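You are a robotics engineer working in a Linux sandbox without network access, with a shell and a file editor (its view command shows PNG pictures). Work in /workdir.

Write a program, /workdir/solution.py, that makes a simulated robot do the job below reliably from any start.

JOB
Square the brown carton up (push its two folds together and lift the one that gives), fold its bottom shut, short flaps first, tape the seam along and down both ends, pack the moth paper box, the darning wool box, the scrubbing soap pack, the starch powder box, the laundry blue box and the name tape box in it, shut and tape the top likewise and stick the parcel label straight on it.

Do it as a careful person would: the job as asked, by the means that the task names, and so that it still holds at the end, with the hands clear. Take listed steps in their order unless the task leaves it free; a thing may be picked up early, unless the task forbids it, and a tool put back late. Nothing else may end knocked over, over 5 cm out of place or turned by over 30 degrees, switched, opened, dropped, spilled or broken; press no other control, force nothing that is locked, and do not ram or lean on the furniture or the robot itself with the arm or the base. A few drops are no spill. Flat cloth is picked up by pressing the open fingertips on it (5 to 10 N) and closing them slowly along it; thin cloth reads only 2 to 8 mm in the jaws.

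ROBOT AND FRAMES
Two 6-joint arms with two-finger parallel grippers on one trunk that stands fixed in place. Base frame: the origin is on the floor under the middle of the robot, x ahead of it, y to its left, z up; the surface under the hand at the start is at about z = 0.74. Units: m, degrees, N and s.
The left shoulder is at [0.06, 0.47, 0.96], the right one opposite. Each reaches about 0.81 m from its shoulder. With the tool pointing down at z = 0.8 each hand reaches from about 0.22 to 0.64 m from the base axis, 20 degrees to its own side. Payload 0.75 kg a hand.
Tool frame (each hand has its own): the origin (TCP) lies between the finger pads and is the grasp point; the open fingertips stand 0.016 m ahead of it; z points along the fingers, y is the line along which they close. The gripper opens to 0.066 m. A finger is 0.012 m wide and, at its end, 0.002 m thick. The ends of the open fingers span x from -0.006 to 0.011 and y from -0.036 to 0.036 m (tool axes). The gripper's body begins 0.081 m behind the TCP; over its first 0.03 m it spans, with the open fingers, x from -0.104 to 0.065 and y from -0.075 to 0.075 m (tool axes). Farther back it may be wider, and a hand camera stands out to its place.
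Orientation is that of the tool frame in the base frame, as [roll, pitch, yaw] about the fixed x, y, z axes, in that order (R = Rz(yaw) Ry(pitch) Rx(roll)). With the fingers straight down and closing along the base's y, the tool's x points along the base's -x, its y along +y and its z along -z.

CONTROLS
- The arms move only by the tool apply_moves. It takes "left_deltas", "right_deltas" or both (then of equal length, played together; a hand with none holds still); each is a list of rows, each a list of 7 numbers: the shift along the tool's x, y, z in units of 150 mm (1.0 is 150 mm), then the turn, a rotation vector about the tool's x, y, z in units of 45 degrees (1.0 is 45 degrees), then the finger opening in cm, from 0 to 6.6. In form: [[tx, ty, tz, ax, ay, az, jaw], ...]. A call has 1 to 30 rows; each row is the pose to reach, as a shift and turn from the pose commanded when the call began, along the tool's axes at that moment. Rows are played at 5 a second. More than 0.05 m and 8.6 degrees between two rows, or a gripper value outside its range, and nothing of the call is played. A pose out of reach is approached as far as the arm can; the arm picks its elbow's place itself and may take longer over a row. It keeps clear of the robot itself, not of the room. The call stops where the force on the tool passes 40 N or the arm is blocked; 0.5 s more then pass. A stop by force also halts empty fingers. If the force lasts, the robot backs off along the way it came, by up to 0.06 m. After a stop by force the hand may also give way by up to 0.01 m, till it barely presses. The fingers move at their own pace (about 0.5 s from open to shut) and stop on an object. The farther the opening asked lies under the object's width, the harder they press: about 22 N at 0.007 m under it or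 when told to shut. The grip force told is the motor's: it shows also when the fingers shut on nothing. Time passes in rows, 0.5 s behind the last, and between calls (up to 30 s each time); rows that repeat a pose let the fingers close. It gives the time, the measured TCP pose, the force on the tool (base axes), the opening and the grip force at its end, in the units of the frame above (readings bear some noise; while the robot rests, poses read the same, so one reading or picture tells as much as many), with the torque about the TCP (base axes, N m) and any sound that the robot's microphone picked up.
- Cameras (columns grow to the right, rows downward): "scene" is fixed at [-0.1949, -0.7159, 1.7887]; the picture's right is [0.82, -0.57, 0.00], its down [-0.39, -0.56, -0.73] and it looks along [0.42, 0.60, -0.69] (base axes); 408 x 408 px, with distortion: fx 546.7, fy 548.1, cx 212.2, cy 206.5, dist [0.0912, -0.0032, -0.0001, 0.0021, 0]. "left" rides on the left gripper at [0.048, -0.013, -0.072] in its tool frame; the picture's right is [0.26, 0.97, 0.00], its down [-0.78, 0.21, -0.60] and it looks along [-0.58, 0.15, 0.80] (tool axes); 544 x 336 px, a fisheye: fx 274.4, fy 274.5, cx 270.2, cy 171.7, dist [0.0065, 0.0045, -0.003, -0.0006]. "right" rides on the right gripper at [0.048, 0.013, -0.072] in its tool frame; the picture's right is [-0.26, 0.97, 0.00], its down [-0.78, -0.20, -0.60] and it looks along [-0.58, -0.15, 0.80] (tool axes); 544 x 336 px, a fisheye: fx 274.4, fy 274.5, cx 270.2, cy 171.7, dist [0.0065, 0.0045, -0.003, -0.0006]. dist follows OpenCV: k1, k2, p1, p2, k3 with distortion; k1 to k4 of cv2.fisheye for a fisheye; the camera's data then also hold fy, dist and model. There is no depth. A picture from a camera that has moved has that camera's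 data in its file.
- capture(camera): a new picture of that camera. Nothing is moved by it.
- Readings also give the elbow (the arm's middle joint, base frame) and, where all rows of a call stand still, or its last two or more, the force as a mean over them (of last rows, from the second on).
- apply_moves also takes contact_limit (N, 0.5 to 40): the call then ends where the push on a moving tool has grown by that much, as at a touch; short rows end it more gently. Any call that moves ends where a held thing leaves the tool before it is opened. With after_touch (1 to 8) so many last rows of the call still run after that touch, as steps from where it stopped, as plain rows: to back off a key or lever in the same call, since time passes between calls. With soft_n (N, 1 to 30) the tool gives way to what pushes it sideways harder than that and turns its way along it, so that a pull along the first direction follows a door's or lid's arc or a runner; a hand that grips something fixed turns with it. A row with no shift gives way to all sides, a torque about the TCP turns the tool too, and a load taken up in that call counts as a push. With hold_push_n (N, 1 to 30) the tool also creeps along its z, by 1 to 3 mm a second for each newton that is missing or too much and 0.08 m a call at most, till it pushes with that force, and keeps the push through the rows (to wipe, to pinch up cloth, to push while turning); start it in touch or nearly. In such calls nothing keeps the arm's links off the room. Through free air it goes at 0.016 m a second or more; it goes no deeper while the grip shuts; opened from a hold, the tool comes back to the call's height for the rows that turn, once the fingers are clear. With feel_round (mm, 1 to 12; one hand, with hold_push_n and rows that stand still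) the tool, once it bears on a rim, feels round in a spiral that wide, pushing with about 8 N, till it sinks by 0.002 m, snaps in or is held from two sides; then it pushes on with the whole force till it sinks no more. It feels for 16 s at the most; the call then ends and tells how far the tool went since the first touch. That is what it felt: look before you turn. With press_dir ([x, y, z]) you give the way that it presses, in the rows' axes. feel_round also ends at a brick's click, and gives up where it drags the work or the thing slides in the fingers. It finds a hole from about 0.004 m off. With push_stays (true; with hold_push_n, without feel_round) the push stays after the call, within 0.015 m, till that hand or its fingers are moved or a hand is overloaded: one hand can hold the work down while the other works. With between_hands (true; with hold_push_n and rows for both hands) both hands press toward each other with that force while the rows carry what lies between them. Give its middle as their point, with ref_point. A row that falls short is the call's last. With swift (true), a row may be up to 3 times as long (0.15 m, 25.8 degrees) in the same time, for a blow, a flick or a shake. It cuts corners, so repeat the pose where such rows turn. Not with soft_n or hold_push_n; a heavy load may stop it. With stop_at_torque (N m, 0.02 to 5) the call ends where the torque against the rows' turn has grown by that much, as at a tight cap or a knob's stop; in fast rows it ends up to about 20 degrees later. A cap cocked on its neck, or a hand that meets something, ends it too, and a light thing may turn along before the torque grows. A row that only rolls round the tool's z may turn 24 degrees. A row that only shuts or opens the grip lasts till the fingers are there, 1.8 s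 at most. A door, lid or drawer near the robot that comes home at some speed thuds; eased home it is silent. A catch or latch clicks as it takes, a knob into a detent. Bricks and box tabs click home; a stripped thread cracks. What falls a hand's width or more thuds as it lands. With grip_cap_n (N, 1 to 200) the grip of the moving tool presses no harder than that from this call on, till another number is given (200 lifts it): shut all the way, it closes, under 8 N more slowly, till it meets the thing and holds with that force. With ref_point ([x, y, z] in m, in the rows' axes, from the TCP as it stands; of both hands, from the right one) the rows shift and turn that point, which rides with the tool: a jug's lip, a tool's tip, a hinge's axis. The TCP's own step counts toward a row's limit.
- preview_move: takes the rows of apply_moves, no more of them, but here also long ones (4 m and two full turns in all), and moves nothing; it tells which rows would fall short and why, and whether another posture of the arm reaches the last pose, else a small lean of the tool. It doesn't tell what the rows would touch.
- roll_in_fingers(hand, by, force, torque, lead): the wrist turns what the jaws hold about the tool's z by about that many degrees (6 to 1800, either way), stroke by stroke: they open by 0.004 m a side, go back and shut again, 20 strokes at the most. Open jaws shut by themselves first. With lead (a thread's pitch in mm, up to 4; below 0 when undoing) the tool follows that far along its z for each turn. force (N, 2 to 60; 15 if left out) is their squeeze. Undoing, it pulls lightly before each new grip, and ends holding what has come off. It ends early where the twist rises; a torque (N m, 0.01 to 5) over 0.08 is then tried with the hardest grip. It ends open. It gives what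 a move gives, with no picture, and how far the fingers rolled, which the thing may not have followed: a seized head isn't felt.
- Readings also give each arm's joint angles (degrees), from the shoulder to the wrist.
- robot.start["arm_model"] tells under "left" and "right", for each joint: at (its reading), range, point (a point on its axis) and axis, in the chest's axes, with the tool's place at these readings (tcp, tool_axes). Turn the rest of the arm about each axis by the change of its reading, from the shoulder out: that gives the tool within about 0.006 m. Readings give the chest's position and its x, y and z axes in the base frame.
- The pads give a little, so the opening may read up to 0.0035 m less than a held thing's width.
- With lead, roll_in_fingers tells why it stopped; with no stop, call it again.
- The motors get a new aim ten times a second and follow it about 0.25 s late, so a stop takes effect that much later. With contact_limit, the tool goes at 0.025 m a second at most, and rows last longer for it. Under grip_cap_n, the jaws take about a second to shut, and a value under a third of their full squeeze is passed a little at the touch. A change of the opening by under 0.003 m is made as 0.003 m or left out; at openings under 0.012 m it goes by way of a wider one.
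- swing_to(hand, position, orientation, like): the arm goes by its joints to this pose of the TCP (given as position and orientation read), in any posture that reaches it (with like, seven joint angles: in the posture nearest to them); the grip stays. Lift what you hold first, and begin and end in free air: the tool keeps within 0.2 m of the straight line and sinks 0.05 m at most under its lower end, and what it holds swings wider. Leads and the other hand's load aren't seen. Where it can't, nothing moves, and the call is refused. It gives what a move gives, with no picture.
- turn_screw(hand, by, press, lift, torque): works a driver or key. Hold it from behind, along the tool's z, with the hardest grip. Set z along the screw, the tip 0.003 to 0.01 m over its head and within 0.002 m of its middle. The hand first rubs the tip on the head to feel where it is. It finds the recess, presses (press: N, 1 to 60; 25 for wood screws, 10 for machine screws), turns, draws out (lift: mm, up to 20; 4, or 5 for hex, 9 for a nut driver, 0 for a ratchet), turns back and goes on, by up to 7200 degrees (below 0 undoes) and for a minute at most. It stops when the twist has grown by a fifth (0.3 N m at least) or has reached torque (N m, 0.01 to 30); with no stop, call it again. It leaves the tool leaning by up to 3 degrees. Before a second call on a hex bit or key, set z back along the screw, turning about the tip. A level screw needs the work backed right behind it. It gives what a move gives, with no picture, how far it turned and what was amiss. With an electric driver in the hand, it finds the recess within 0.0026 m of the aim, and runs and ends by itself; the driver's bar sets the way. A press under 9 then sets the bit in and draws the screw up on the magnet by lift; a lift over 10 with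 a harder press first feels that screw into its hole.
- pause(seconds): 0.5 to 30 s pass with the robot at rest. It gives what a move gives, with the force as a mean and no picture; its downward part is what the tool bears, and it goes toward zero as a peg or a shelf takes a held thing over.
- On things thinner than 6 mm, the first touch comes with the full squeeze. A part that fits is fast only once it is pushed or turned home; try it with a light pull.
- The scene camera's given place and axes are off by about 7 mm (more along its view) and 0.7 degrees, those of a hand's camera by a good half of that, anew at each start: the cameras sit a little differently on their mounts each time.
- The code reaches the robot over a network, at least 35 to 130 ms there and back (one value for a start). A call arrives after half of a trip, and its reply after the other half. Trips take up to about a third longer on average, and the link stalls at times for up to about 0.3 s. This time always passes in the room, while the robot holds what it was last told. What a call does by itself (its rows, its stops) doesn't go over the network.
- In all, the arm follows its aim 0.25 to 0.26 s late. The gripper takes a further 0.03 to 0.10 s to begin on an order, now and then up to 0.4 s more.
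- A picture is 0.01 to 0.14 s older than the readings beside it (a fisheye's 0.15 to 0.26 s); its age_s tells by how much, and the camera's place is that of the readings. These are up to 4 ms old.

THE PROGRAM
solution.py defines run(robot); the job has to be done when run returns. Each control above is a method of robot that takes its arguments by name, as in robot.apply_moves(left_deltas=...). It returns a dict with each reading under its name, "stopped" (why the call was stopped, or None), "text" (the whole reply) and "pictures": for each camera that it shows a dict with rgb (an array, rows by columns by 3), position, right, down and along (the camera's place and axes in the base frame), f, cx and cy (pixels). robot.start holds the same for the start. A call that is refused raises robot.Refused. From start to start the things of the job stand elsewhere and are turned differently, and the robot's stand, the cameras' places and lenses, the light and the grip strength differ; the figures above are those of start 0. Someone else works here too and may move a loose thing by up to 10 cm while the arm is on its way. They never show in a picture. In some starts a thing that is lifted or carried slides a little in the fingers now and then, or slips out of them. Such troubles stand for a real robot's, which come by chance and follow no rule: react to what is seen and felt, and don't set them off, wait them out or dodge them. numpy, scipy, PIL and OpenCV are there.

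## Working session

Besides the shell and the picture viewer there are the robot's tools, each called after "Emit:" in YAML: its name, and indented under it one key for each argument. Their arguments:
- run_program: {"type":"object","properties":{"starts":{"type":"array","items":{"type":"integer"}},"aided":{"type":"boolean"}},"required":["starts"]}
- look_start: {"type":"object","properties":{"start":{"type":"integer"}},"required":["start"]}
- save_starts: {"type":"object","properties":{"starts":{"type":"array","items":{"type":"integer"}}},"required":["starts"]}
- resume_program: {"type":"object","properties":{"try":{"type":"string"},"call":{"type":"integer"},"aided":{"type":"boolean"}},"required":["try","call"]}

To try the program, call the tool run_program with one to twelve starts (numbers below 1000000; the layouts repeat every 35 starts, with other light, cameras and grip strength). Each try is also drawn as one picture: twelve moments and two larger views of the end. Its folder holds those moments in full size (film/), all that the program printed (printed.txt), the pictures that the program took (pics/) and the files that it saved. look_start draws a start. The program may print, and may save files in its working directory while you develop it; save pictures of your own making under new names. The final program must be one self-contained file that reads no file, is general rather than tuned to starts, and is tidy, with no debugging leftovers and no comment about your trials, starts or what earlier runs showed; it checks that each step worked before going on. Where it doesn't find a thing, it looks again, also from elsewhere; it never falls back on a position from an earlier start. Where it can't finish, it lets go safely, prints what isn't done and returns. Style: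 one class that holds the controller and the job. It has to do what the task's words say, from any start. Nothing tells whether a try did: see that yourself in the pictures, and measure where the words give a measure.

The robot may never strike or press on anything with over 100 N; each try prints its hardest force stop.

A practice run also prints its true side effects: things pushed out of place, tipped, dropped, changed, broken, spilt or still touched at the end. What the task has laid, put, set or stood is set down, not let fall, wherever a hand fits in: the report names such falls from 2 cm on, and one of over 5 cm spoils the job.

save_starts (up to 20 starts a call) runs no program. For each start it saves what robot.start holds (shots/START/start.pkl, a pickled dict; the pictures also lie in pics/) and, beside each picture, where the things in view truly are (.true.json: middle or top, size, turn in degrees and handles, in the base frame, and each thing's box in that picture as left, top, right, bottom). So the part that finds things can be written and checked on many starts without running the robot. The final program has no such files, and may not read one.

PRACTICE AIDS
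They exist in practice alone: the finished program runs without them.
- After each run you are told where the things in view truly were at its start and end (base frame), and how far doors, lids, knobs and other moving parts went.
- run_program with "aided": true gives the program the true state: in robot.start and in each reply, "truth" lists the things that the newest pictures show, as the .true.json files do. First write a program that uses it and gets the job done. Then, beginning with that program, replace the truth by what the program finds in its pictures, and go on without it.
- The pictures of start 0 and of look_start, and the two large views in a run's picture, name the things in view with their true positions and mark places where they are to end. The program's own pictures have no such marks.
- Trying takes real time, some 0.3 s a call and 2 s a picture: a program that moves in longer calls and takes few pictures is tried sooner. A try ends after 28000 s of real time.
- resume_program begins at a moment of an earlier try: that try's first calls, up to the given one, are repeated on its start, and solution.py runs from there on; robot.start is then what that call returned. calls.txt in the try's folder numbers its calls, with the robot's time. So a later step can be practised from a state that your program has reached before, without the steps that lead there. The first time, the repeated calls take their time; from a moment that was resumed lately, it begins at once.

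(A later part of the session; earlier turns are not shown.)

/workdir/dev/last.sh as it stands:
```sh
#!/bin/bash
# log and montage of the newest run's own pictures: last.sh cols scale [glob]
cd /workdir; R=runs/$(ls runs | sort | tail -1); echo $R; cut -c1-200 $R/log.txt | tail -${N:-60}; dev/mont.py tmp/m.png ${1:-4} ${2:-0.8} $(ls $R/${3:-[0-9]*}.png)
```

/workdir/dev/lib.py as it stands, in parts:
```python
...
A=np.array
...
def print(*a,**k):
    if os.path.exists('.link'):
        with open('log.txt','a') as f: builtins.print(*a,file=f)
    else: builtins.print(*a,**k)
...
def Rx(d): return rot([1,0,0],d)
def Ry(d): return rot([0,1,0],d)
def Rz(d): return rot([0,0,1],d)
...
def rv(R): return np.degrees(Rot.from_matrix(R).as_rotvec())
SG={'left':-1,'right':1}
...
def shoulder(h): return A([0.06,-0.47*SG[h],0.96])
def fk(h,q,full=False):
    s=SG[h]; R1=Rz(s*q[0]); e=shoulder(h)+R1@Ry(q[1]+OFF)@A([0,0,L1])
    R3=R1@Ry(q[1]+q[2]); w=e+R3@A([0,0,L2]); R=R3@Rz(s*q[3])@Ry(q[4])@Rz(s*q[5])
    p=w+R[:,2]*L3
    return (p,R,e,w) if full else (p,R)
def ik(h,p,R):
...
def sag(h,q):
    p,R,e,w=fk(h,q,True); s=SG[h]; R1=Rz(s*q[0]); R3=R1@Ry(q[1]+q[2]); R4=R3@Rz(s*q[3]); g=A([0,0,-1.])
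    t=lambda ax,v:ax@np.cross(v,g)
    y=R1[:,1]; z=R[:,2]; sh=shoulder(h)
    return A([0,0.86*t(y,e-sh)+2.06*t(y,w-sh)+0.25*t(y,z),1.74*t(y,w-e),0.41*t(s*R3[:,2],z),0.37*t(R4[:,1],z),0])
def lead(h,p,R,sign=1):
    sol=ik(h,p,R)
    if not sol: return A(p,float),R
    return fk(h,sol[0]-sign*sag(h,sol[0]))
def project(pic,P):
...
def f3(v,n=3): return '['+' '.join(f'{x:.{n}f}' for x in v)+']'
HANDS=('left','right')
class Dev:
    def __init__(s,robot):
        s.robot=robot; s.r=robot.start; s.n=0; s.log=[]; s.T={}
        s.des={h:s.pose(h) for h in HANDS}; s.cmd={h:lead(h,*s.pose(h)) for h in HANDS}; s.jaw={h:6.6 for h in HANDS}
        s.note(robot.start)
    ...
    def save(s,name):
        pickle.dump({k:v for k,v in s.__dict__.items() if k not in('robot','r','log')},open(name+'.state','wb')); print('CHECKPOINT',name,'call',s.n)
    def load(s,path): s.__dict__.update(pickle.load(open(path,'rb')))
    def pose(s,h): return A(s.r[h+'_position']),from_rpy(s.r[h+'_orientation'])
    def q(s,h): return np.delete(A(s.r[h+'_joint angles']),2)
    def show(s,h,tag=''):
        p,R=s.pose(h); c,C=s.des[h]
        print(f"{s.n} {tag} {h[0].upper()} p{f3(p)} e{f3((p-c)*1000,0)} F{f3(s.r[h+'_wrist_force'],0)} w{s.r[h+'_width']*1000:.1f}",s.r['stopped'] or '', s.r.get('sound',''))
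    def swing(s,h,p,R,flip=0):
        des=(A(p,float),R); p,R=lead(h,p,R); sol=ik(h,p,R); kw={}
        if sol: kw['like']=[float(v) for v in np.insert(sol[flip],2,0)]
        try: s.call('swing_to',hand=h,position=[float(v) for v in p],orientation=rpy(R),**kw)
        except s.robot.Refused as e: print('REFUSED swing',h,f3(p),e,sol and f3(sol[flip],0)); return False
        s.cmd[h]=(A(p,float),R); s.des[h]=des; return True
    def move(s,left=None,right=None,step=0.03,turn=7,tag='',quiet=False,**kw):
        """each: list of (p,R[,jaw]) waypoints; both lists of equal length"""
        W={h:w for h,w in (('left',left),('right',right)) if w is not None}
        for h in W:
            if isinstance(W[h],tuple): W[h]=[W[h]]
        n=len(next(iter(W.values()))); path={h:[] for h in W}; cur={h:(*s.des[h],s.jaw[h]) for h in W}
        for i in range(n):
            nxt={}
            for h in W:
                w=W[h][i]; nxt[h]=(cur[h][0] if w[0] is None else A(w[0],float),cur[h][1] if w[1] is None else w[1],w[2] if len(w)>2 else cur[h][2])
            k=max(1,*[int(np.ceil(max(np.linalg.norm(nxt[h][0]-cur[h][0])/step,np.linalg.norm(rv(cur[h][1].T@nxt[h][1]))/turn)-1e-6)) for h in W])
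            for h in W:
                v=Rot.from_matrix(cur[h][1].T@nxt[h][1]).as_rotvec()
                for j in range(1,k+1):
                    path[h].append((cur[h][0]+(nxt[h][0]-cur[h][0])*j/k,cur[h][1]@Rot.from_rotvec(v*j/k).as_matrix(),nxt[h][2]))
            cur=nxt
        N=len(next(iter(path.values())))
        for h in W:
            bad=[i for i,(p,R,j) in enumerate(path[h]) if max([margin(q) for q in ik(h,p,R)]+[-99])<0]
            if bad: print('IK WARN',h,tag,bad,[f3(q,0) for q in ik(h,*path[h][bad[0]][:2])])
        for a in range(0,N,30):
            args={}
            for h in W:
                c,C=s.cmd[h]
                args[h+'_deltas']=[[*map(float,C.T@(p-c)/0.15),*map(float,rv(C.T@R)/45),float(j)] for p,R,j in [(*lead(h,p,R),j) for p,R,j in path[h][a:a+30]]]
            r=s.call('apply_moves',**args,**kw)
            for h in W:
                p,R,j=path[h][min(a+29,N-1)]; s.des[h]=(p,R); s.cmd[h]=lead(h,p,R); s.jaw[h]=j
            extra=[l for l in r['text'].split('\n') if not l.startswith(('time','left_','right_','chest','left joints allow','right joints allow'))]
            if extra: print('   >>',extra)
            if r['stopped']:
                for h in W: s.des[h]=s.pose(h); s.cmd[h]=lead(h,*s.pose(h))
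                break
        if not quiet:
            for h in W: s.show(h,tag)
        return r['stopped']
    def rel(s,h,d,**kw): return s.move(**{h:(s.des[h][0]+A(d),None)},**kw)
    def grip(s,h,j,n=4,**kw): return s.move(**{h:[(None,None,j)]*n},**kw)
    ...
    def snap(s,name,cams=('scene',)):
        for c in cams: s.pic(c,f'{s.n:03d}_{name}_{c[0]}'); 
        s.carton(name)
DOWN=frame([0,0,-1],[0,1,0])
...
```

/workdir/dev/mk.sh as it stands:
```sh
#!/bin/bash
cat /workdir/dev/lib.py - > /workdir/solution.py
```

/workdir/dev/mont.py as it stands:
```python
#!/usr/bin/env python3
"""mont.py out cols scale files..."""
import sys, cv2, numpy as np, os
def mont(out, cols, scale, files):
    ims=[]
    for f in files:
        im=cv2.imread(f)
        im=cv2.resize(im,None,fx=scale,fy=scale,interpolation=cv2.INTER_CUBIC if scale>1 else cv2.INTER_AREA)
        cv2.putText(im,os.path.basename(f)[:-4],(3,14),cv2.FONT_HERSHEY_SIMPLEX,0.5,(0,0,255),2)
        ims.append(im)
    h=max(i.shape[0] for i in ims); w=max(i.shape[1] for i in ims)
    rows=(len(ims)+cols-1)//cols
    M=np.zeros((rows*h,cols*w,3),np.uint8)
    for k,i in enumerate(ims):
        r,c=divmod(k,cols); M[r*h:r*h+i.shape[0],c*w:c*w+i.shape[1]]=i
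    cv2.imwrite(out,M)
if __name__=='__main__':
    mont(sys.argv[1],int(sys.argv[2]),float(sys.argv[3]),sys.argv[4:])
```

View /workdir/start0/pics/000_scene.png

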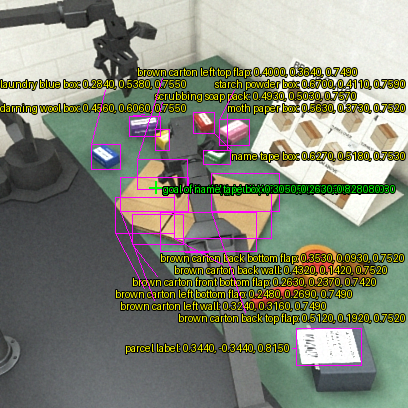

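```bash
cd /workdir; python3 -c "
import json
for s in (5,22,33,0):
    seen={}
    for c in ('scene','left','right'):
        for t in json.load(open(f'shots/{s}/pics/000_{c}.true.json'))['things']: seen[t['name']]=t
    print('START',s)
    for n,t in seen.items():
        if s!=5 and 'carton ' in n: continue
        print('  ',{k:v for k,v in t.items() if k not in ('box','foot_top_z')})
"; ls runs/013_start36 runs/013_start36/film; ls tmp
```

```text
START 5
   {'name': 'brown carton', 'centre': [0.403, 0.074, 0.742], 'size': [0.24, 0.101, 0.004], 'yaw': -79.0, 'tilt': 0}
   {'name': 'moth paper box', 'centre': [0.477, 0.498, 0.752], 'size': [0.09, 0.054, 0.024], 'yaw': 127.0, 'tilt': 0}
   {'name': 'brown carton inside', 'top': [0.359, 0.066, 0.828], 'size': [0.228, 0.158], 'yaw': -79.0}
   {'name': 'darning wool box', 'centre': [0.687, 0.393, 0.755], 'size': [0.088, 0.05, 0.03], 'yaw': 31.0, 'tilt': 0}
   {'name': 'scrubbing soap pack', 'centre': [0.443, 0.347, 0.757], 'size': [0.085, 0.052, 0.034], 'yaw': 75.0, 'tilt': 0}
   {'name': 'starch powder box', 'centre': [0.604, 0.106, 0.759], 'size': [0.08, 0.05, 0.038], 'yaw': -163.0, 'tilt': 0}
   {'name': 'laundry blue box', 'centre': [0.366, 0.48, 0.755], 'size': [0.075, 0.048, 0.03], 'yaw': -98.0, 'tilt': 0}
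   {'name': 'name tape box', 'centre': [0.585, 0.244, 0.753], 'size': [0.07, 0.042, 0.026], 'yaw': 147.0, 'tilt': 0}
   {'name': 'parcel label', 'centre': [0.446, -0.499, 0.815], 'size': [0.076, 0.114, 0.0], 'yaw': -71.0, 'tilt': 0}
   {'name': 'brown carton front bottom flap', 'centre': [0.311, 0.057, 0.742], 'handles': [[0.269, 0.089, 0.742]], 'moves': 'turns', 'axis': [-0.18, 0.98, 0.0], 'pivot': [0.353, 0.065, 0.742], 'now': 0.0, 'shut_open': [90.0, 0.0]}
   {'name': 'brown carton left bottom flap', 'centre': [0.308, 0.092, 0.749], 'handles': [[0.279, 0.059, 0.75]], 'moves': 'turns', 'axis': [0.18, -0.98, 0.03], 'pivot': [0.351, 0.1, 0.749], 'now': 0.0, 'shut_open': [90.0, 0.0]}
   {'name': 'brown carton back bottom flap', 'centre': [0.342, -0.11, 0.752], 'handles': [[0.315, -0.155, 0.752]], 'moves': 'turns', 'axis': [0.18, -0.98, 0.0], 'pivot': [0.384, -0.102, 0.752], 'now': 0.0, 'shut_open': [90.0, 0.0]}
   {'name': 'brown carton left wall', 'centre': [0.396, 0.109, 0.749], 'moves': 'turns', 'axis': [-0.98, -0.18, 0.0], 'pivot': [0.412, 0.025, 0.75], 'now': 2.0, 'shut_open': [90.0, 0.0]}
   {'name': 'brown carton back wall', 'centre': [0.434, -0.093, 0.752], 'moves': 'turns', 'axis': [-0.98, -0.18, 0.0], 'pivot': [0.456, -0.211, 0.75], 'now': 178.0, 'shut_open': [90.0, 0.0]}
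   {'name': 'brown carton left top flap', 'centre': [0.485, 0.125, 0.749], 'handles': [[0.519, 0.132, 0.749]], 'moves': 'turns', 'axis': [-0.18, 0.98, -0.03], 'pivot': [0.442, 0.117, 0.749], 'now': 0.0, 'shut_open': [90.0, 0.0]}
   {'name': 'brown carton front top flap', 'centre': [0.495, 0.092, 0.742], 'handles': [[0.529, 0.098, 0.742]], 'moves': 'turns', 'axis': [0.18, -0.98, 0.0], 'pivot': [0.453, 0.084, 0.742], 'now': 0.0, 'shut_open': [90.0, 0.0]}
START 22
   {'name': 'brown carton', 'centre': [0.393, 0.11, 0.742], 'size': [0.24, 0.101, 0.004], 'yaw': -84.0, 'tilt': 0}
   {'name': 'moth paper box', 'centre': [0.629, 0.399, 0.752], 'size': [0.09, 0.054, 0.024], 'yaw': -114.0, 'tilt': 0}
   {'name': 'darning wool box', 'centre': [0.343, 0.349, 0.755], 'size': [0.088, 0.05, 0.03], 'yaw': 153.0, 'tilt': 0}
   {'name': 'scrubbing soap pack', 'centre': [0.455, 0.317, 0.757], 'size': [0.085, 0.052, 0.034], 'yaw': 58.0, 'tilt': 0}
   {'name': 'starch powder box', 'centre': [0.459, 0.475, 0.759], 'size': [0.08, 0.05, 0.038], 'yaw': -84.0, 'tilt': 0}
   {'name': 'laundry blue box', 'centre': [0.596, 0.5, 0.755], 'size': [0.075, 0.048, 0.03], 'yaw': -176.0, 'tilt': 0}
   {'name': 'name tape box', 'centre': [0.641, 0.158, 0.753], 'size': [0.07, 0.042, 0.026], 'yaw': -128.0, 'tilt': 0}
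   {'name': 'parcel label', 'centre': [0.501, -0.456, 0.815], 'size': [0.076, 0.114, 0.0], 'yaw': -89.0, 'tilt': 0}
START 33
   {'name': 'moth paper box', 'centre': [0.606, 0.364, 0.752], 'size': [0.09, 0.054, 0.024], 'yaw': 20.0, 'tilt': 0}
   {'name': 'darning wool box', 'centre': [0.667, 0.207, 0.755], 'size': [0.088, 0.05, 0.03], 'yaw': 100.0, 'tilt': 0}
   {'name': 'scrubbing soap pack', 'centre': [0.348, 0.525, 0.757], 'size': [0.085, 0.052, 0.034], 'yaw': -179.0, 'tilt': 0}
   {'name': 'starch powder box', 'centre': [0.478, 0.379, 0.759], 'size': [0.08, 0.05, 0.038], 'yaw': 161.0, 'tilt': 0}
   {'name': 'laundry blue box', 'centre': [0.484, 0.471, 0.755], 'size': [0.075, 0.048, 0.03], 'yaw': 91.0, 'tilt': 0}
   {'name': 'name tape box', 'centre': [0.574, 0.485, 0.753], 'size': [0.07, 0.042, 0.026], 'yaw': -43.0, 'tilt': 0}
   {'name': 'parcel label', 'centre': [0.534, -0.45, 0.815], 'size': [0.076, 0.114, 0.0], 'yaw': -89.0, 'tilt': 0}
START 0
   {'name': 'moth paper box', 'centre': [0.563, 0.373, 0.752], 'size': [0.09, 0.054, 0.024], 'yaw': 109.0, 'tilt': 0}
   {'name': 'darning wool box', 'centre': [0.456, 0.606, 0.755], 'size': [0.088, 0.05, 0.03], 'yaw': -22.0, 'tilt': 0}
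   {'name': 'scrubbing soap pack', 'centre': [0.493, 0.503, 0.757], 'size': [0.085, 0.052, 0.034], 'yaw': -178.0, 'tilt': 0}
   {'name': 'starch powder box', 'centre': [0.67, 0.411, 0.759], 'size': [0.08, 0.05, 0.038], 'yaw': 6.0, 'tilt': 0}
   {'name': 'laundry blue box', 'centre': [0.284, 0.538, 0.755], 'size': [0.075, 0.048, 0.03], 'yaw': 99.0, 'tilt': 0}
   {'name': 'name tape box', 'centre': [0.627, 0.518, 0.753], 'size': [0.07, 0.042, 0.026], 'yaw': -101.0, 'tilt': 0}
   {'name': 'parcel label', 'centre': [0.344, -0.344, 0.815], 'size': [0.076, 0.114, 0.0], 'yaw': -122.0, 'tilt': 0}
runs/013_start36:
022_k0_s.json
022_k0_s.png
024_k1_s.json
024_k1_s.png
026_k2_s.json
026_k2_s.png
028_k3_s.json
028_k3_s.png
030_k4_s.json
030_k4_s.png
032_k5_s.json
032_k5_s.png
033_e_r.json
033_e_r.png
034_e_l.json
034_e_l.png
036_f_s.json
036_f_s.png
038_f_s.json
038_f_s.png
calls.txt
e.state
film
film.png
log.txt
pics
printed.txt
solution.py

runs/013_start36/film:
00_0s.png
01_6s.png
02_17s.png
03_23s.png
04_23s.png
05_24s.png
06_27s.png
07_28s.png
08_29s.png
09_31s.png
10_41s.png
11_41s.png
a.py
cal_006_start36.pkl
cal_006_start6.pkl
m.png
v.png
```

```bash
cd /workdir; cat >> dev/lib.py <<'E'
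def cframe(t):
    """flat carton: centre, s (left->right), e (bottom->top)"""
    a=np.radians(t['yaw']); s=A([np.cos(a),np.sin(a),0]); e=A([-s[1],s[0],0]); c=A(t['centre'],float); c[2]=0.74
    return c,s,e,Rz(t['yaw']+90)
UP=A([0,0,1.])
def tip(p,R,off=(0.0025,0,0.016)): return A(p)-R@A(off)
def ang(d):
    a=[t['now'] if t['now']<90.5 and 'back' not in t['name'] else 180-t['now'] for t in d.last if t['name'].endswith('wall') and 'now' in t]
    return a[0] if a else -1
E
dev/mk.sh <<'E'
def run(robot):
    d=Dev(robot); d.snap('s',['scene'])
    c,s,e,Y=cframe(d.T['brown carton'])
    RL=Y@Rx(-5)@Rz(-90)@DOWN; RR=Y@Rx(30)@Rz(90)@DOWN
    L=c-0.12*s-0.075*e; R=c+0.29*s-0.075*e
    d.move(left=(None,None,0),right=(None,None,0),quiet=True)
    d.swing('right',tip(R+0.025*s+0.12*UP,RR),RR); d.swing('left',tip(L-0.025*s+0.12*UP,RL),RL)
    d.move(left=(tip(L-0.025*s+0.02*UP,RL),None),right=(tip(R+0.02*s+0.02*UP,RR),None))
    d.move(left=(tip(L-0.025*s-0.01*UP,RL),None),right=(tip(R+0.02*s-0.007*UP,RR),None),step=0.01)
    d.snap('a',['scene','left','right']); d.save('a')
    for k in range(8):
        pl=d.des['left'][0]+s*0.008*(1 if k else 3); pr=d.des['right'][0]-s*0.008*(1 if k else 3)+UP*(0.004 if k>2 else 0)
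        if d.move(left=(pl,None),right=(pr,None),step=0.004): break
        d.snap('k%d'%k,['scene'])
        if ang(d)>8: break
    d.snap('e',['right','left'])
    d.save('e')
E
```

```text
(no output)
```

Emit:
run_program:
  starts: [5]
  aided: true

```text
start 5: the program ran to its end; ended at 11 s after 12 calls; force stops 1, the hardest at 43 N; side effects: none; picture: runs/014_start5/film.png
truly, at the start (base frame, m): brown carton middle [0.403, 0.074, 0.742], turned -79.0 degrees; moth paper box middle [0.477, 0.498, 0.752], turned 127.0 degrees; brown carton inside top [0.359, 0.066, 0.828], turned -79.0 degrees; darning wool box middle [0.687, 0.393, 0.755], turned 31.0 degrees; scrubbing soap pack middle [0.443, 0.347, 0.757], turned 75.0 degrees; starch powder box middle [0.604, 0.106, 0.759], turned -163.0 degrees; laundry blue box middle [0.366, 0.48, 0.755], turned -98.0 degrees; name tape box middle [0.585, 0.244, 0.753], turned 147.0 degrees; parcel label middle [0.446, -0.499, 0.815], turned -71.0 degrees; brown carton front bottom flap middle [0.311, 0.057, 0.742], turned to 0.0 degrees (shut 90.0, open 0.0); brown carton left bottom flap middle [0.308, 0.092, 0.749], turned to 0.0 degrees (shut 90.0, open 0.0); brown carton back bottom flap middle [0.342, -0.11, 0.752], turned to 0.0 degrees (shut 90.0, open 0.0); brown carton left wall middle [0.396, 0.109, 0.749], turned to 2.0 degrees (shut 90.0, open 0.0); brown carton back wall middle [0.434, -0.093, 0.752], turned to 178.0 degrees (shut 90.0, open 0.0); brown carton left top flap middle [0.485, 0.125, 0.749], turned to 0.0 degrees (shut 90.0, open 0.0); brown carton front top flap middle [0.495, 0.092, 0.742], turned to 0.0 degrees (shut 90.0, open 0.0)
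truly, at the end (base frame, m): moth paper box middle [0.477, 0.498, 0.752], turned 127.0 degrees; brown carton inside top [0.359, 0.066, 0.828], turned -79.0 degrees; darning wool box middle [0.687, 0.393, 0.755], turned 31.0 degrees; scrubbing soap pack middle [0.443, 0.347, 0.757], turned 75.0 degrees; starch powder box middle [0.604, 0.106, 0.759], turned -163.0 degrees; laundry blue box middle [0.366, 0.48, 0.755], turned -98.0 degrees; name tape box middle [0.585, 0.244, 0.753], turned 147.0 degrees; parcel label middle [0.446, -0.499, 0.815], turned -71.0 degrees; brown carton left bottom flap middle [0.308, 0.092, 0.749], turned to 0.0 degrees (shut 90.0, open 0.0); brown carton right bottom flap middle [0.352, -0.144, 0.745], turned to -0.0 degrees (shut 90.0, open 0.0); brown carton left wall middle [0.396, 0.109, 0.749], turned to 2.0 degrees (shut 90.0, open 0.0); brown carton right wall middle [0.441, -0.127, 0.745], turned to 2.0 degrees (shut 90.0, open 0.0); brown carton front bottom flap middle [0.311, 0.057, 0.742], turned to 0.0 degrees (shut 90.0, open 0.0); brown carton back bottom flap middle [0.342, -0.11, 0.752], turned to 0.0 degrees (shut 90.0, open 0.0); brown carton back wall middle [0.434, -0.093, 0.752], turned to 178.0 degrees (shut 90.0, open 0.0); brown carton left top flap middle [0.485, 0.125, 0.749], turned to 0.0 degrees (shut 90.0, open 0.0)
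truly, parts that move: brown carton front bottom flap turns from 90 (shut) to 0 (open) degrees: 0 at the start, 0 to 0 on the way, 0 at the end; brown carton left bottom flap turns from 90 (shut) to 0 (open) degrees: 0 at the start, 0 to 0 on the way, 0 at the end; brown carton back bottom flap turns from 90 (shut) to 0 (open) degrees: 0 at the start, 0 to 0 on the way, 0 at the end; brown carton left wall turns from 90 (shut) to 0 (open) degrees: 2 at the start, 2 to 2 on the way, 2 at the end; brown carton back wall turns from 90 (shut) to 0 (open) degrees: 178 at the start, 178 to 178 on the way, 178 at the end; brown carton left top flap turns from 90 (shut) to 0 (open) degrees: 0 at the start, 0 to 0 on the way, 0 at the end; brown carton front top flap turns from 90 (shut) to 0 (open) degrees: 0 at the start, 0 to 0 on the way, 0 at the end; brown carton back top flap turns from 90 (shut) to 0 (open) degrees: 0 at the start, 0 to 0 on the way, 0 at the end
```

```bash
cd /workdir; dev/last.sh 4 0.8
```

```text
runs/014_start5
   T s C[0.403 0.074 0.742] yaw-79.0 tilt0 babo=0 bawa=178 frbo=0 frto=0 in[0.359 0.066 0.828] y-79 lebo=0 leto=0 lewa=2
5  L p[0.307 0.199 0.782] e[5 -2 6] F[-0 -0 0] w0.0  
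5  R p[0.393 -0.250 0.780] e[3 -0 5] F[-1 -1 1] w0.0  
6  L p[0.306 0.200 0.754] e[4 -1 8] F[-2 4 17] w0.0  
6  R p[0.392 -0.251 0.757] e[2 -1 9] F[-5 -6 15] w0.0  
   T a babo=0 bawa=178 frbo=0 in[0.359 0.066 0.828] y-79 lebo=0 leto=0 lewa=2 ribo=-0 riwa=2
CHECKPOINT a call 9
   >> ['stops so far: 1, the hardest at 43 N', 'stopped in row 6 (left hand): the force on the tool passed its limit at 43 N (the readings are from after the stop); the commanded pose is now the measu
10  L p[0.306 0.198 0.755] e[0 0 0] F[1 -1 0] w0.0 stopped in row 6 (left hand): the force on the tool passed its limit at 43 N (the readings are from after the stop); the commanded pose is now the me
10  R p[0.392 -0.251 0.758] e[0 0 0] F[-1 0 -1] w0.0 stopped in row 6 (left hand): the force on the tool passed its limit at 43 N (the readings are from after the stop); the commanded pose is now the 
   T e babo=0 bawa=178 frbo=0 in[0.359 0.066 0.828] y-79 lebo=0 leto=0 lewa=2 ribo=-0 riwa=2
CHECKPOINT e call 12
```

View /workdir/tmp/m.png

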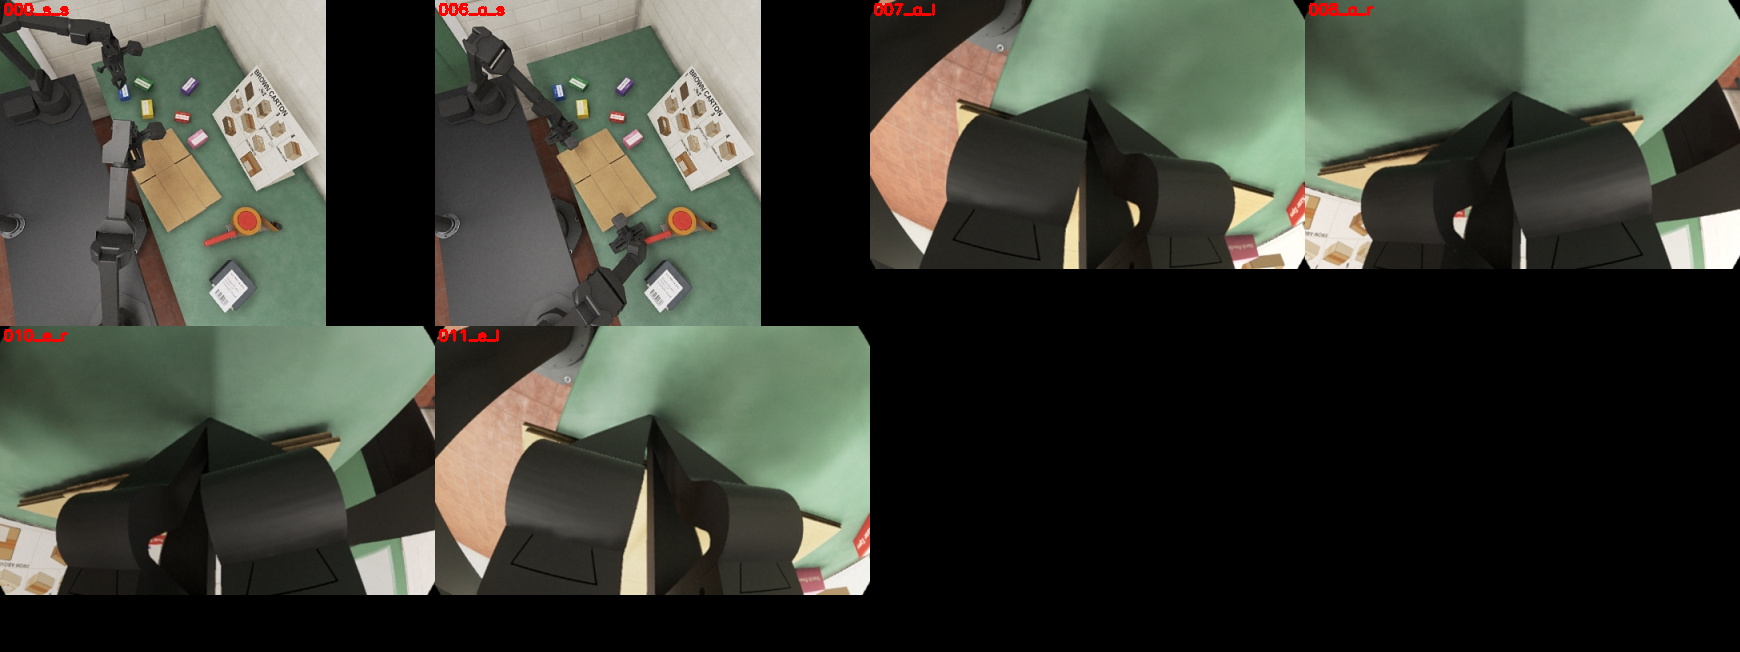

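```bash
cd /workdir; python3 - <<'E'
s=open('dev/lib.py').read()
s=s.replace("s.robot=robot; s.r=robot.start; s.n=0; s.log=[]; s.T={}","s.robot=robot; s.r=robot.start; s.n=0; s.log=[]; s.T={}; s.bias={h:np.zeros(3) for h in HANDS}")
s=s.replace("s.cmd[h]=(A(p,float),R); s.des[h]=des; return True","s.cmd[h]=(A(p,float),R); s.des[h]=des; s.bias[h]=np.zeros(3); return True")
s=s.replace("[(*lead(h,p,R),j) for p,R,j in path[h][a:a+30]]]","[(*lead(h,p+s.bias[h],R),j) for p,R,j in path[h][a:a+30]]]")
s=s.replace("s.des[h]=(p,R); s.cmd[h]=lead(h,p,R); s.jaw[h]=j","s.des[h]=(p,R); s.cmd[h]=lead(h,p+s.bias[h],R); s.jaw[h]=j")
s=s.replace("for h in W: s.des[h]=s.pose(h); s.cmd[h]=lead(h,*s.pose(h))","for h in W: s.des[h]=s.pose(h); s.cmd[h]=lead(h,*s.pose(h)); s.bias[h]=np.zeros(3)")
s=s.replace("s.r['stopped'] or '', s.r.get('sound',''))","(s.r['stopped'] or '')[:70], s.r.get('sound',''))")
s=s.replace("if extra: print('   >>',extra)","extra=[l for l in extra if not l.startswith(('stops so far','stopped in row'))]\n            if extra: print('   >>',extra)")
s=s.replace("    def rel(s,h,d,**kw)","""    def settle(s,*hs,tol=0.0015,n=4,gain=1.0,tag='settle',mask=(1,1,1)):
        for i in range(n):
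            err={h:(s.des[h][0]-s.pose(h)[0])*A(mask) for h in hs}; err={h:e for h,e in err.items() if np.linalg.norm(e)>tol}
            if not err: break
            for h,e in err.items(): s.bias[h]=np.clip(s.bias[h]+gain*e,-0.02,0.02)
            s.move(**{h:(None,None) for h in err},quiet=True)
        for h in hs: s.show(h,tag+str(i))
    def rel(s,h,d,**kw)""")
open('dev/lib.py','w').write(s)
E
dev/mk.sh <<'E'
def run(robot):
    d=Dev(robot); d.load('/workdir/runs/014_start5/a.state'); d.r=robot.start
    c,s,e,Y=cframe(d.T['brown carton'])
    RL=Y@Rx(-5)@Rz(-90)@DOWN; RR=Y@Rx(30)@Rz(90)@DOWN
    L=c-0.12*s-0.075*e; R=c+0.29*s-0.075*e
    d.move(left=(tip(L-0.025*s+0.025*UP,RL),None),right=(tip(R+0.02*s+0.025*UP,RR),None))
    d.move(left=(tip(L-0.014*s+0.025*UP,RL),None))
    d.move(left=(tip(L-0.014*s-0.006*UP,RL),None),right=(tip(R+0.02*s+0.005*UP,RR),None),step=0.01)
    d.settle('right')
    d.snap('a',['scene']); d.save('a')
    for k in range(10):
        pl=d.des['left'][0]+s*0.006*(1 if k>1 else 0); pr=d.des['right'][0]-s*0.008*(1 if k>1 else 2.2)+UP*(0.004 if k>3 else 0)
        if d.move(left=(pl,None),right=(pr,None),step=0.004): break
        d.snap('k%d'%k,['scene'])
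        if ang(d)>8: break
    d.snap('e',['right','left'])
    d.save('e')
E
```

```text
(no output)
```

Emit:
resume_program:
  try: "014_start5"
  call: 9
  aided: true

```text
start 5: the program ran to its end; ended at 23 s after 20 calls; force stops 1, the hardest at 41 N; side effects: post carton right bottom is still touched; post carton left bottom is still touched; picture: runs/015_start5/film.png
truly, at the start (base frame, m): brown carton middle [0.403, 0.074, 0.742], turned -79.0 degrees; moth paper box middle [0.477, 0.498, 0.752], turned 127.0 degrees; brown carton inside top [0.359, 0.066, 0.828], turned -79.0 degrees; darning wool box middle [0.687, 0.393, 0.755], turned 31.0 degrees; scrubbing soap pack middle [0.443, 0.347, 0.757], turned 75.0 degrees; starch powder box middle [0.604, 0.106, 0.759], turned -163.0 degrees; laundry blue box middle [0.366, 0.48, 0.755], turned -98.0 degrees; name tape box middle [0.585, 0.244, 0.753], turned 147.0 degrees; parcel label middle [0.446, -0.499, 0.815], turned -71.0 degrees; brown carton front bottom flap middle [0.311, 0.057, 0.742], turned to 0.0 degrees (shut 90.0, open 0.0); brown carton left bottom flap middle [0.308, 0.092, 0.749], turned to 0.0 degrees (shut 90.0, open 0.0); brown carton back bottom flap middle [0.342, -0.11, 0.752], turned to 0.0 degrees (shut 90.0, open 0.0); brown carton left wall middle [0.396, 0.109, 0.749], turned to 2.0 degrees (shut 90.0, open 0.0); brown carton back wall middle [0.434, -0.093, 0.752], turned to 178.0 degrees (shut 90.0, open 0.0); brown carton left top flap middle [0.485, 0.125, 0.749], turned to 0.0 degrees (shut 90.0, open 0.0); brown carton front top flap middle [0.495, 0.092, 0.742], turned to 0.0 degrees (shut 90.0, open 0.0)
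truly, at the end (base frame, m): brown carton middle [0.41, 0.084, 0.743], turned -80.0 degrees; moth paper box middle [0.477, 0.498, 0.752], turned 127.0 degrees; brown carton inside top [0.366, 0.077, 0.829], turned -80.0 degrees; darning wool box middle [0.687, 0.393, 0.755], turned 31.0 degrees; scrubbing soap pack middle [0.443, 0.347, 0.757], turned 75.0 degrees; starch powder box middle [0.604, 0.106, 0.759], turned -163.0 degrees; laundry blue box middle [0.366, 0.48, 0.755], turned -98.0 degrees; name tape box middle [0.585, 0.244, 0.753], turned 147.0 degrees; parcel label middle [0.446, -0.499, 0.815], turned -71.0 degrees; brown carton left bottom flap middle [0.316, 0.104, 0.749], turned to 0.3 degrees (shut 90.0, open 0.0); brown carton right bottom flap middle [0.356, -0.133, 0.747], turned to 0.2 degrees (shut 90.0, open 0.0); brown carton right wall middle [0.445, -0.118, 0.747], turned to 2.0 degrees (shut 90.0, open 0.0); brown carton left wall middle [0.404, 0.119, 0.749], turned to 2.0 degrees (shut 90.0, open 0.0); brown carton front bottom flap middle [0.318, 0.068, 0.743], turned to -0.0 degrees (shut 90.0, open 0.0); brown carton back bottom flap middle [0.346, -0.099, 0.754], turned to 0.0 degrees (shut 90.0, open 0.0); brown carton back wall middle [0.439, -0.083, 0.754], turned to 178.0 degrees (shut 90.0, open 0.0)
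truly, parts that move: brown carton front bottom flap turns from 90 (shut) to 0 (open) degrees: 0 at the start, 0 to 0 on the way, -0 at the end; brown carton left bottom flap turns from 90 (shut) to 0 (open) degrees: 0 at the start, 0 to 0.3 on the way, 0.3 at the end; brown carton back bottom flap turns from 90 (shut) to 0 (open) degrees: 0 at the start, 0 to 0 on the way, 0 at the end; brown carton left wall turns from 90 (shut) to 0 (open) degrees: 2 at the start, 2 to 2 on the way, 2 at the end; brown carton back wall turns from 90 (shut) to 0 (open) degrees: 178 at the start, 178 to 178 on the way, 178 at the end; brown carton left top flap turns from 90 (shut) to 0 (open) degrees: 0 at the start, 0 to 0 on the way, 0 at the end; brown carton front top flap turns from 90 (shut) to 0 (open) degrees: 0 at the start, 0 to 0 on the way, 0 at the end; brown carton back top flap turns from 90 (shut) to 0 (open) degrees: 0 at the start, 0 to 0 on the way, 0 at the end
```

```bash
cd /workdir; dev/last.sh 5 0.7
```

```text
runs/015_start5
10  L p[0.302 0.201 0.779] e[0 0 -2] F[2 -2 -1] w0.0  
10  R p[0.390 -0.252 0.776] e[0 -1 -4] F[2 1 -4] w0.0  
11  L p[0.303 0.193 0.784] e[-1 3 3] F[-2 3 0] w0.0  
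12  L p[0.304 0.193 0.754] e[0 3 4] F[-4 6 8] w0.0  
12  R p[0.391 -0.251 0.764] e[1 -0 4] F[-2 -1 1] w0.0  
15 settle3 R p[0.390 -0.250 0.759] e[-0 0 -1] F[1 -0 1] w0.0  
   T a C[0.403 0.074 0.742] yaw-79.0 tilt0 babo=0 bawa=178 frbo=0 in[0.359 0.066 0.828] y-79 lebo=0 lewa=2 ribo=-0 riwa=2
CHECKPOINT a call 16
17  L p[0.304 0.193 0.754] e[0 3 4] F[-5 5 10] w0.0  
17  R p[0.382 -0.235 0.758] e[-5 -2 -3] F[-2 -2 2] w0.0  
   T k0 C[0.403 0.074 0.742] yaw-79.0 tilt0 babo=0 bawa=178 frbo=0 in[0.359 0.066 0.828] y-79 lebo=0 lewa=2 ribo=-0 riwa=2
19  L p[0.304 0.193 0.754] e[0 3 4] F[-1 5 6] w0.0  
19  R p[0.380 -0.222 0.757] e[-3 -6 -3] F[-2 -4 3] w0.0  
   T k1 C[0.409 0.084 0.742] yaw-81.0 tilt0 babo=0 bawa=178 frbo=0 in[0.365 0.077 0.829] y-81 lebo=0 lewa=2 ribo=-0 riwa=2
21  L p[0.305 0.193 0.754] e[-0 9 4] F[-7 12 16] w0.0  
21  R p[0.384 -0.221 0.758] e[3 -13 -3] F[-1 -8 4] w0.0  
   T k2 C[0.409 0.084 0.742] yaw-81.0 tilt0 babo=0 bawa=178 frbo=0 in[0.365 0.077 0.828] y-81 lebo=0 lewa=2 ribo=-0 riwa=2
23  L p[0.305 0.193 0.754] e[-1 15 4] F[-10 17 21] w0.0  
23  R p[0.389 -0.220 0.757] e[9 -19 -3] F[0 -12 5] w0.0  
   T k3 C[0.410 0.084 0.742] yaw-81.0 tilt0 babo=0 bawa=178 frbo=-0 in[0.366 0.077 0.828] y-81 lebo=0 lewa=2 ribo=-0 riwa=2
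25  L p[0.306 0.193 0.754] e[-1 21 4] F[-13 23 27] w0.0  
25  R p[0.390 -0.220 0.758] e[12 -27 -7] F[1 -15 1] w0.0  
   T k4 C[0.410 0.084 0.742] yaw-81.0 tilt0 babo=0 bawa=178 frbo=-0 in[0.366 0.077 0.829] y-81 lebo=0 lewa=2 ribo=-0 riwa=2
27  L p[0.305 0.192 0.754] e[0 0 0] F[-1 -0 0] w0.0 stopped in row 3 (left hand): the force on the tool passed its limit a 
27  R p[0.391 -0.219 0.758] e[0 0 0] F[0 0 -0] w0.0 stopped in row 3 (left hand): the force on the tool passed its limit a 
   T e C[0.410 0.084 0.743] yaw-80.0 tilt0 babo=0 bawa=178 frbo=-0 in[0.366 0.077 0.829] y-80 lebo=0 lewa=2 ribo=0 riwa=2
CHECKPOINT e call 29
```

View /workdir/tmp/m.png

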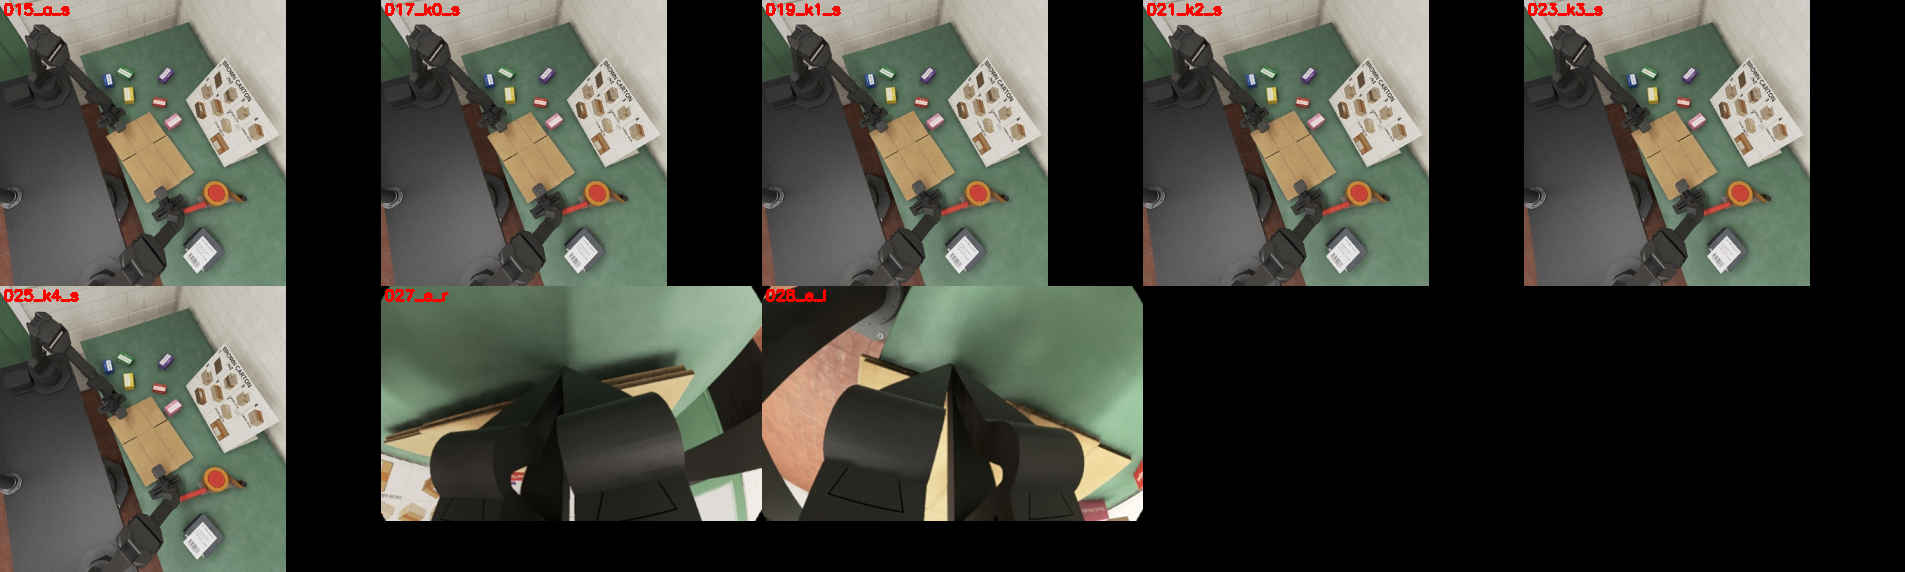

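```bash
cd /workdir; python3 - <<'E'
s=open('dev/lib.py').read()
s=s.replace("""def lead(h,p,R,sign=1):
    sol=ik(h,p,R)
    if not sol: return A(p,float),R
    return fk(h,sol[0]-sign*sag(h,sol[0]))""","""KP=A([43,265,227,10.4,37,10.4])
def jac(h,q):
    p,R,e,w=fk(h,q,True); s=SG[h]; R1=Rz(s*q[0]); R3=R1@Ry(q[1]+q[2]); R4=R3@Rz(s*q[3]); sh=shoulder(h)
    ax=[s*A([0,0,1.]),R1[:,1],R1[:,1],s*R3[:,2],R4[:,1],s*R[:,2]]; pt=[sh,sh,e,w,w,w]
    return np.vstack([np.column_stack([np.cross(a,p-o) for a,o in zip(ax,pt)]),np.column_stack(ax)])
def lead(h,p,R,F=(0,0,0)):
    sol=ik(h,p,R)
    if not sol: return A(p,float),R
    return fk(h,sol[0]-sag(h,sol[0])+np.degrees(jac(h,sol[0])[:3].T@A(F,float)/KP))""")
s=s.replace("s.bias={h:np.zeros(3) for h in HANDS}","s.bias={h:np.zeros(3) for h in HANDS}; s.F={h:np.zeros(3) for h in HANDS}")
s=s.replace("s.des[h]=des; s.bias[h]=np.zeros(3); return True","s.des[h]=des; s.bias[h]=np.zeros(3); s.F[h]=np.zeros(3); return True")
s=s.replace("cur={h:(*s.des[h],s.jaw[h]) for h in W}","cur={h:(*s.des[h],s.jaw[h],s.F[h]) for h in W}")
s=s.replace("w[2] if len(w)>2 else cur[h][2])","w[2] if len(w)>2 and w[2] is not None else cur[h][2],A(w[3],float) if len(w)>3 else cur[h][3])")
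s=s.replace("np.linalg.norm(rv(cur[h][1].T@nxt[h][1]))/turn)-1e-6))","np.linalg.norm(rv(cur[h][1].T@nxt[h][1]))/turn,np.linalg.norm(nxt[h][3]-cur[h][3])/3)-1e-6))")
s=s.replace("as_matrix(),nxt[h][2]))","as_matrix(),nxt[h][2],cur[h][3]+(nxt[h][3]-cur[h][3])*j/k))")
s=s.replace("for i,(p,R,j) in enumerate(path[h])","for i,(p,R,j,F) in enumerate(path[h])")
s=s.replace("[(*lead(h,p+s.bias[h],R),j) for p,R,j in path[h][a:a+30]]]","[(*lead(h,p+s.bias[h],R,F),j) for p,R,j,F in path[h][a:a+30]]]")
s=s.replace("p,R,j=path[h][min(a+29,N-1)]; s.des[h]=(p,R); s.cmd[h]=lead(h,p+s.bias[h],R); s.jaw[h]=j","p,R,j,F=path[h][min(a+29,N-1)]; s.des[h]=(p,R); s.cmd[h]=lead(h,p+s.bias[h],R,F); s.jaw[h]=j; s.F[h]=F")
s=s.replace("for h in W: s.des[h]=s.pose(h); s.cmd[h]=lead(h,*s.pose(h)); s.bias[h]=np.zeros(3)\n                break","for h in W: s.des[h]=s.pose(h); s.cmd[h]=lead(h,*s.pose(h)); s.bias[h]=np.zeros(3); s.F[h]=np.zeros(3)\n                break\n            with open('data.pkl','ab') as f: pickle.dump((dict(s.cmd),{k:v for k,v in r.items() if k.startswith(('left_','right_'))}),f)")
s=s.replace("e{f3((p-c)*1000,0)} F","e{f3((p-c)*1000,0)} r{f3(rv(R@C.T),0)} F")
open('dev/lib.py','w').write(s)
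E
dev/mk.sh <<'E'
def run(robot):
    d=Dev(robot); d.load('/workdir/runs/015_start5/a.state'); d.r=robot.start
    c,s,e,Y=cframe(d.T['brown carton'])
    d.move(right=(d.des['right'][0]-s*0.033+UP*0.002,None),step=0.005)
    for F,up in [(8,0),(14,0),(14,0.004),(20,0.004),(20,0.01),(25,0.004),(25,0.01),(30,0.0)]:
        if d.move(left=(None,None,None,s*F*0.6),right=(d.des['right'][0]+UP*up,None,None,-s*F),step=0.004): break
        d.snap('k%d'%F,['scene'])
        if ang(d)>8: break
    d.snap('e',['right','left'])
    d.save('e')
E
```

```text
(no output)
```

Emit:
resume_program:
  try: "015_start5"
  call: 16
  aided: true

```text
start 5: the program ran to its end; ended at 19 s after 6 calls; force stops 0; side effects: post carton back bottom is still touched; post carton right bottom is still touched; post carton left bottom is still touched; picture: runs/016_start5/film.png
truly, at the start (base frame, m): brown carton middle [0.403, 0.074, 0.742], turned -79.0 degrees; moth paper box middle [0.477, 0.498, 0.752], turned 127.0 degrees; brown carton inside top [0.359, 0.066, 0.828], turned -79.0 degrees; darning wool box middle [0.687, 0.393, 0.755], turned 31.0 degrees; scrubbing soap pack middle [0.443, 0.347, 0.757], turned 75.0 degrees; starch powder box middle [0.604, 0.106, 0.759], turned -163.0 degrees; laundry blue box middle [0.366, 0.48, 0.755], turned -98.0 degrees; name tape box middle [0.585, 0.244, 0.753], turned 147.0 degrees; parcel label middle [0.446, -0.499, 0.815], turned -71.0 degrees; brown carton front bottom flap middle [0.311, 0.057, 0.742], turned to 0.0 degrees (shut 90.0, open 0.0); brown carton left bottom flap middle [0.308, 0.092, 0.749], turned to 0.0 degrees (shut 90.0, open 0.0); brown carton back bottom flap middle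 [0.342, -0.11, 0.752], turned to 0.0 degrees (shut 90.0, open 0.0); brown carton left wall middle [0.396, 0.109, 0.749], turned to 2.0 degrees (shut 90.0, open 0.0); brown carton back wall middle [0.434, -0.093, 0.752], turned to 178.0 degrees (shut 90.0, open 0.0); brown carton left top flap middle [0.485, 0.125, 0.749], turned to 0.0 degrees (shut 90.0, open 0.0); brown carton front top flap middle [0.495, 0.092, 0.742], turned to 0.0 degrees (shut 90.0, open 0.0)
truly, at the end (base frame, m): brown carton middle [0.415, 0.087, 0.742], turned -80.0 degrees; moth paper box middle [0.477, 0.498, 0.752], turned 127.0 degrees; brown carton inside top [0.371, 0.079, 0.829], turned -80.0 degrees; darning wool box middle [0.687, 0.393, 0.755], turned 31.0 degrees; scrubbing soap pack middle [0.443, 0.347, 0.757], turned 75.0 degrees; starch powder box middle [0.604, 0.106, 0.759], turned -163.0 degrees; laundry blue box middle [0.366, 0.48, 0.755], turned -98.0 degrees; name tape box middle [0.585, 0.244, 0.753], turned 147.0 degrees; parcel label middle [0.446, -0.499, 0.815], turned -71.0 degrees; brown carton left bottom flap middle [0.32, 0.106, 0.749], turned to 0.4 degrees (shut 90.0, open 0.0); brown carton right bottom flap middle [0.362, -0.13, 0.745], turned to -0.1 degrees (shut 90.0, open 0.0); brown carton front bottom flap middle [0.322, 0.071, 0.742], turned to -0.0 degrees (shut 90.0, open 0.0); brown carton right wall middle [0.451, -0.115, 0.745], turned to 2.3 degrees (shut 90.0, open 0.0); brown carton left wall middle [0.408, 0.122, 0.749], turned to 2.3 degrees (shut 90.0, open 0.0); brown carton back bottom flap middle [0.352, -0.097, 0.755], turned to -2.5 degrees (shut 90.0, open 0.0); brown carton back wall middle [0.445, -0.08, 0.753], turned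 to 177.7 degrees (shut 90.0, open 0.0)
truly, parts that move: brown carton front bottom flap turns from 90 (shut) to 0 (open) degrees: 0 at the start, 0 to 0 on the way, -0 at the end; brown carton left bottom flap turns from 90 (shut) to 0 (open) degrees: 0 at the start, 0 to 0.4 on the way, 0.4 at the end; brown carton back bottom flap turns from 90 (shut) to 0 (open) degrees: 0 at the start, -2.8 to 0 on the way, -2.5 at the end; brown carton left wall turns from 90 (shut) to 0 (open) degrees: 2 at the start, 2 to 2.3 on the way, 2.3 at the end; brown carton back wall turns from 90 (shut) to 0 (open) degrees: 178 at the start, 177.7 to 178 on the way, 177.7 at the end; brown carton left top flap turns from 90 (shut) to 0 (open) degrees: 0 at the start, 0 to 0 on the way, 0 at the end; brown carton front top flap turns from 90 (shut) to 0 (open) degrees: 0 at the start, 0 to 0 on the way, 0 at the end; brown carton right bottom flap turns from 90 (shut) to 0 (open) degrees: -0 at the start, -0.1 to -0 on the way, -0.1 at the end
```

```bash
cd /workdir; dev/last.sh 5 0.7
```

```text
runs/016_start5
17  R p[0.379 -0.223 0.759] e[-4 -5 -3] r[-0 -0 -0] F[-2 -3 1] w0.0  
18  L p[0.304 0.194 0.754] e[0 3 4] r[0 0 0] F[-5 16 15] w0.0  
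18  R p[0.382 -0.220 0.761] e[-1 -2 -1] r[1 0 -2] F[2 -21 1] w0.0  
   T k8 babo=-3 bawa=178 frbo=-0 in[0.370 0.079 0.829] y-80 lebo=0 lewa=2 ribo=-0 rito=-0 riwa=2
20  L p[0.304 0.193 0.755] e[0 0 0] r[0 0 0] F[-1 2 5] w0.0 stopped in row 2 (right hand): the arm was blocked (hand on something  
20  R p[0.386 -0.220 0.762] e[0 0 0] r[0 0 0] F[-0 -0 2] w0.0 stopped in row 2 (right hand): the arm was blocked (hand on something  
   T e C[0.415 0.087 0.742] yaw-80.0 tilt0 babo=-2 bawa=178 frbo=-0 in[0.371 0.079 0.829] y-80 lebo=0 lewa=2 ribo=-0 riwa=2
CHECKPOINT e call 22
```

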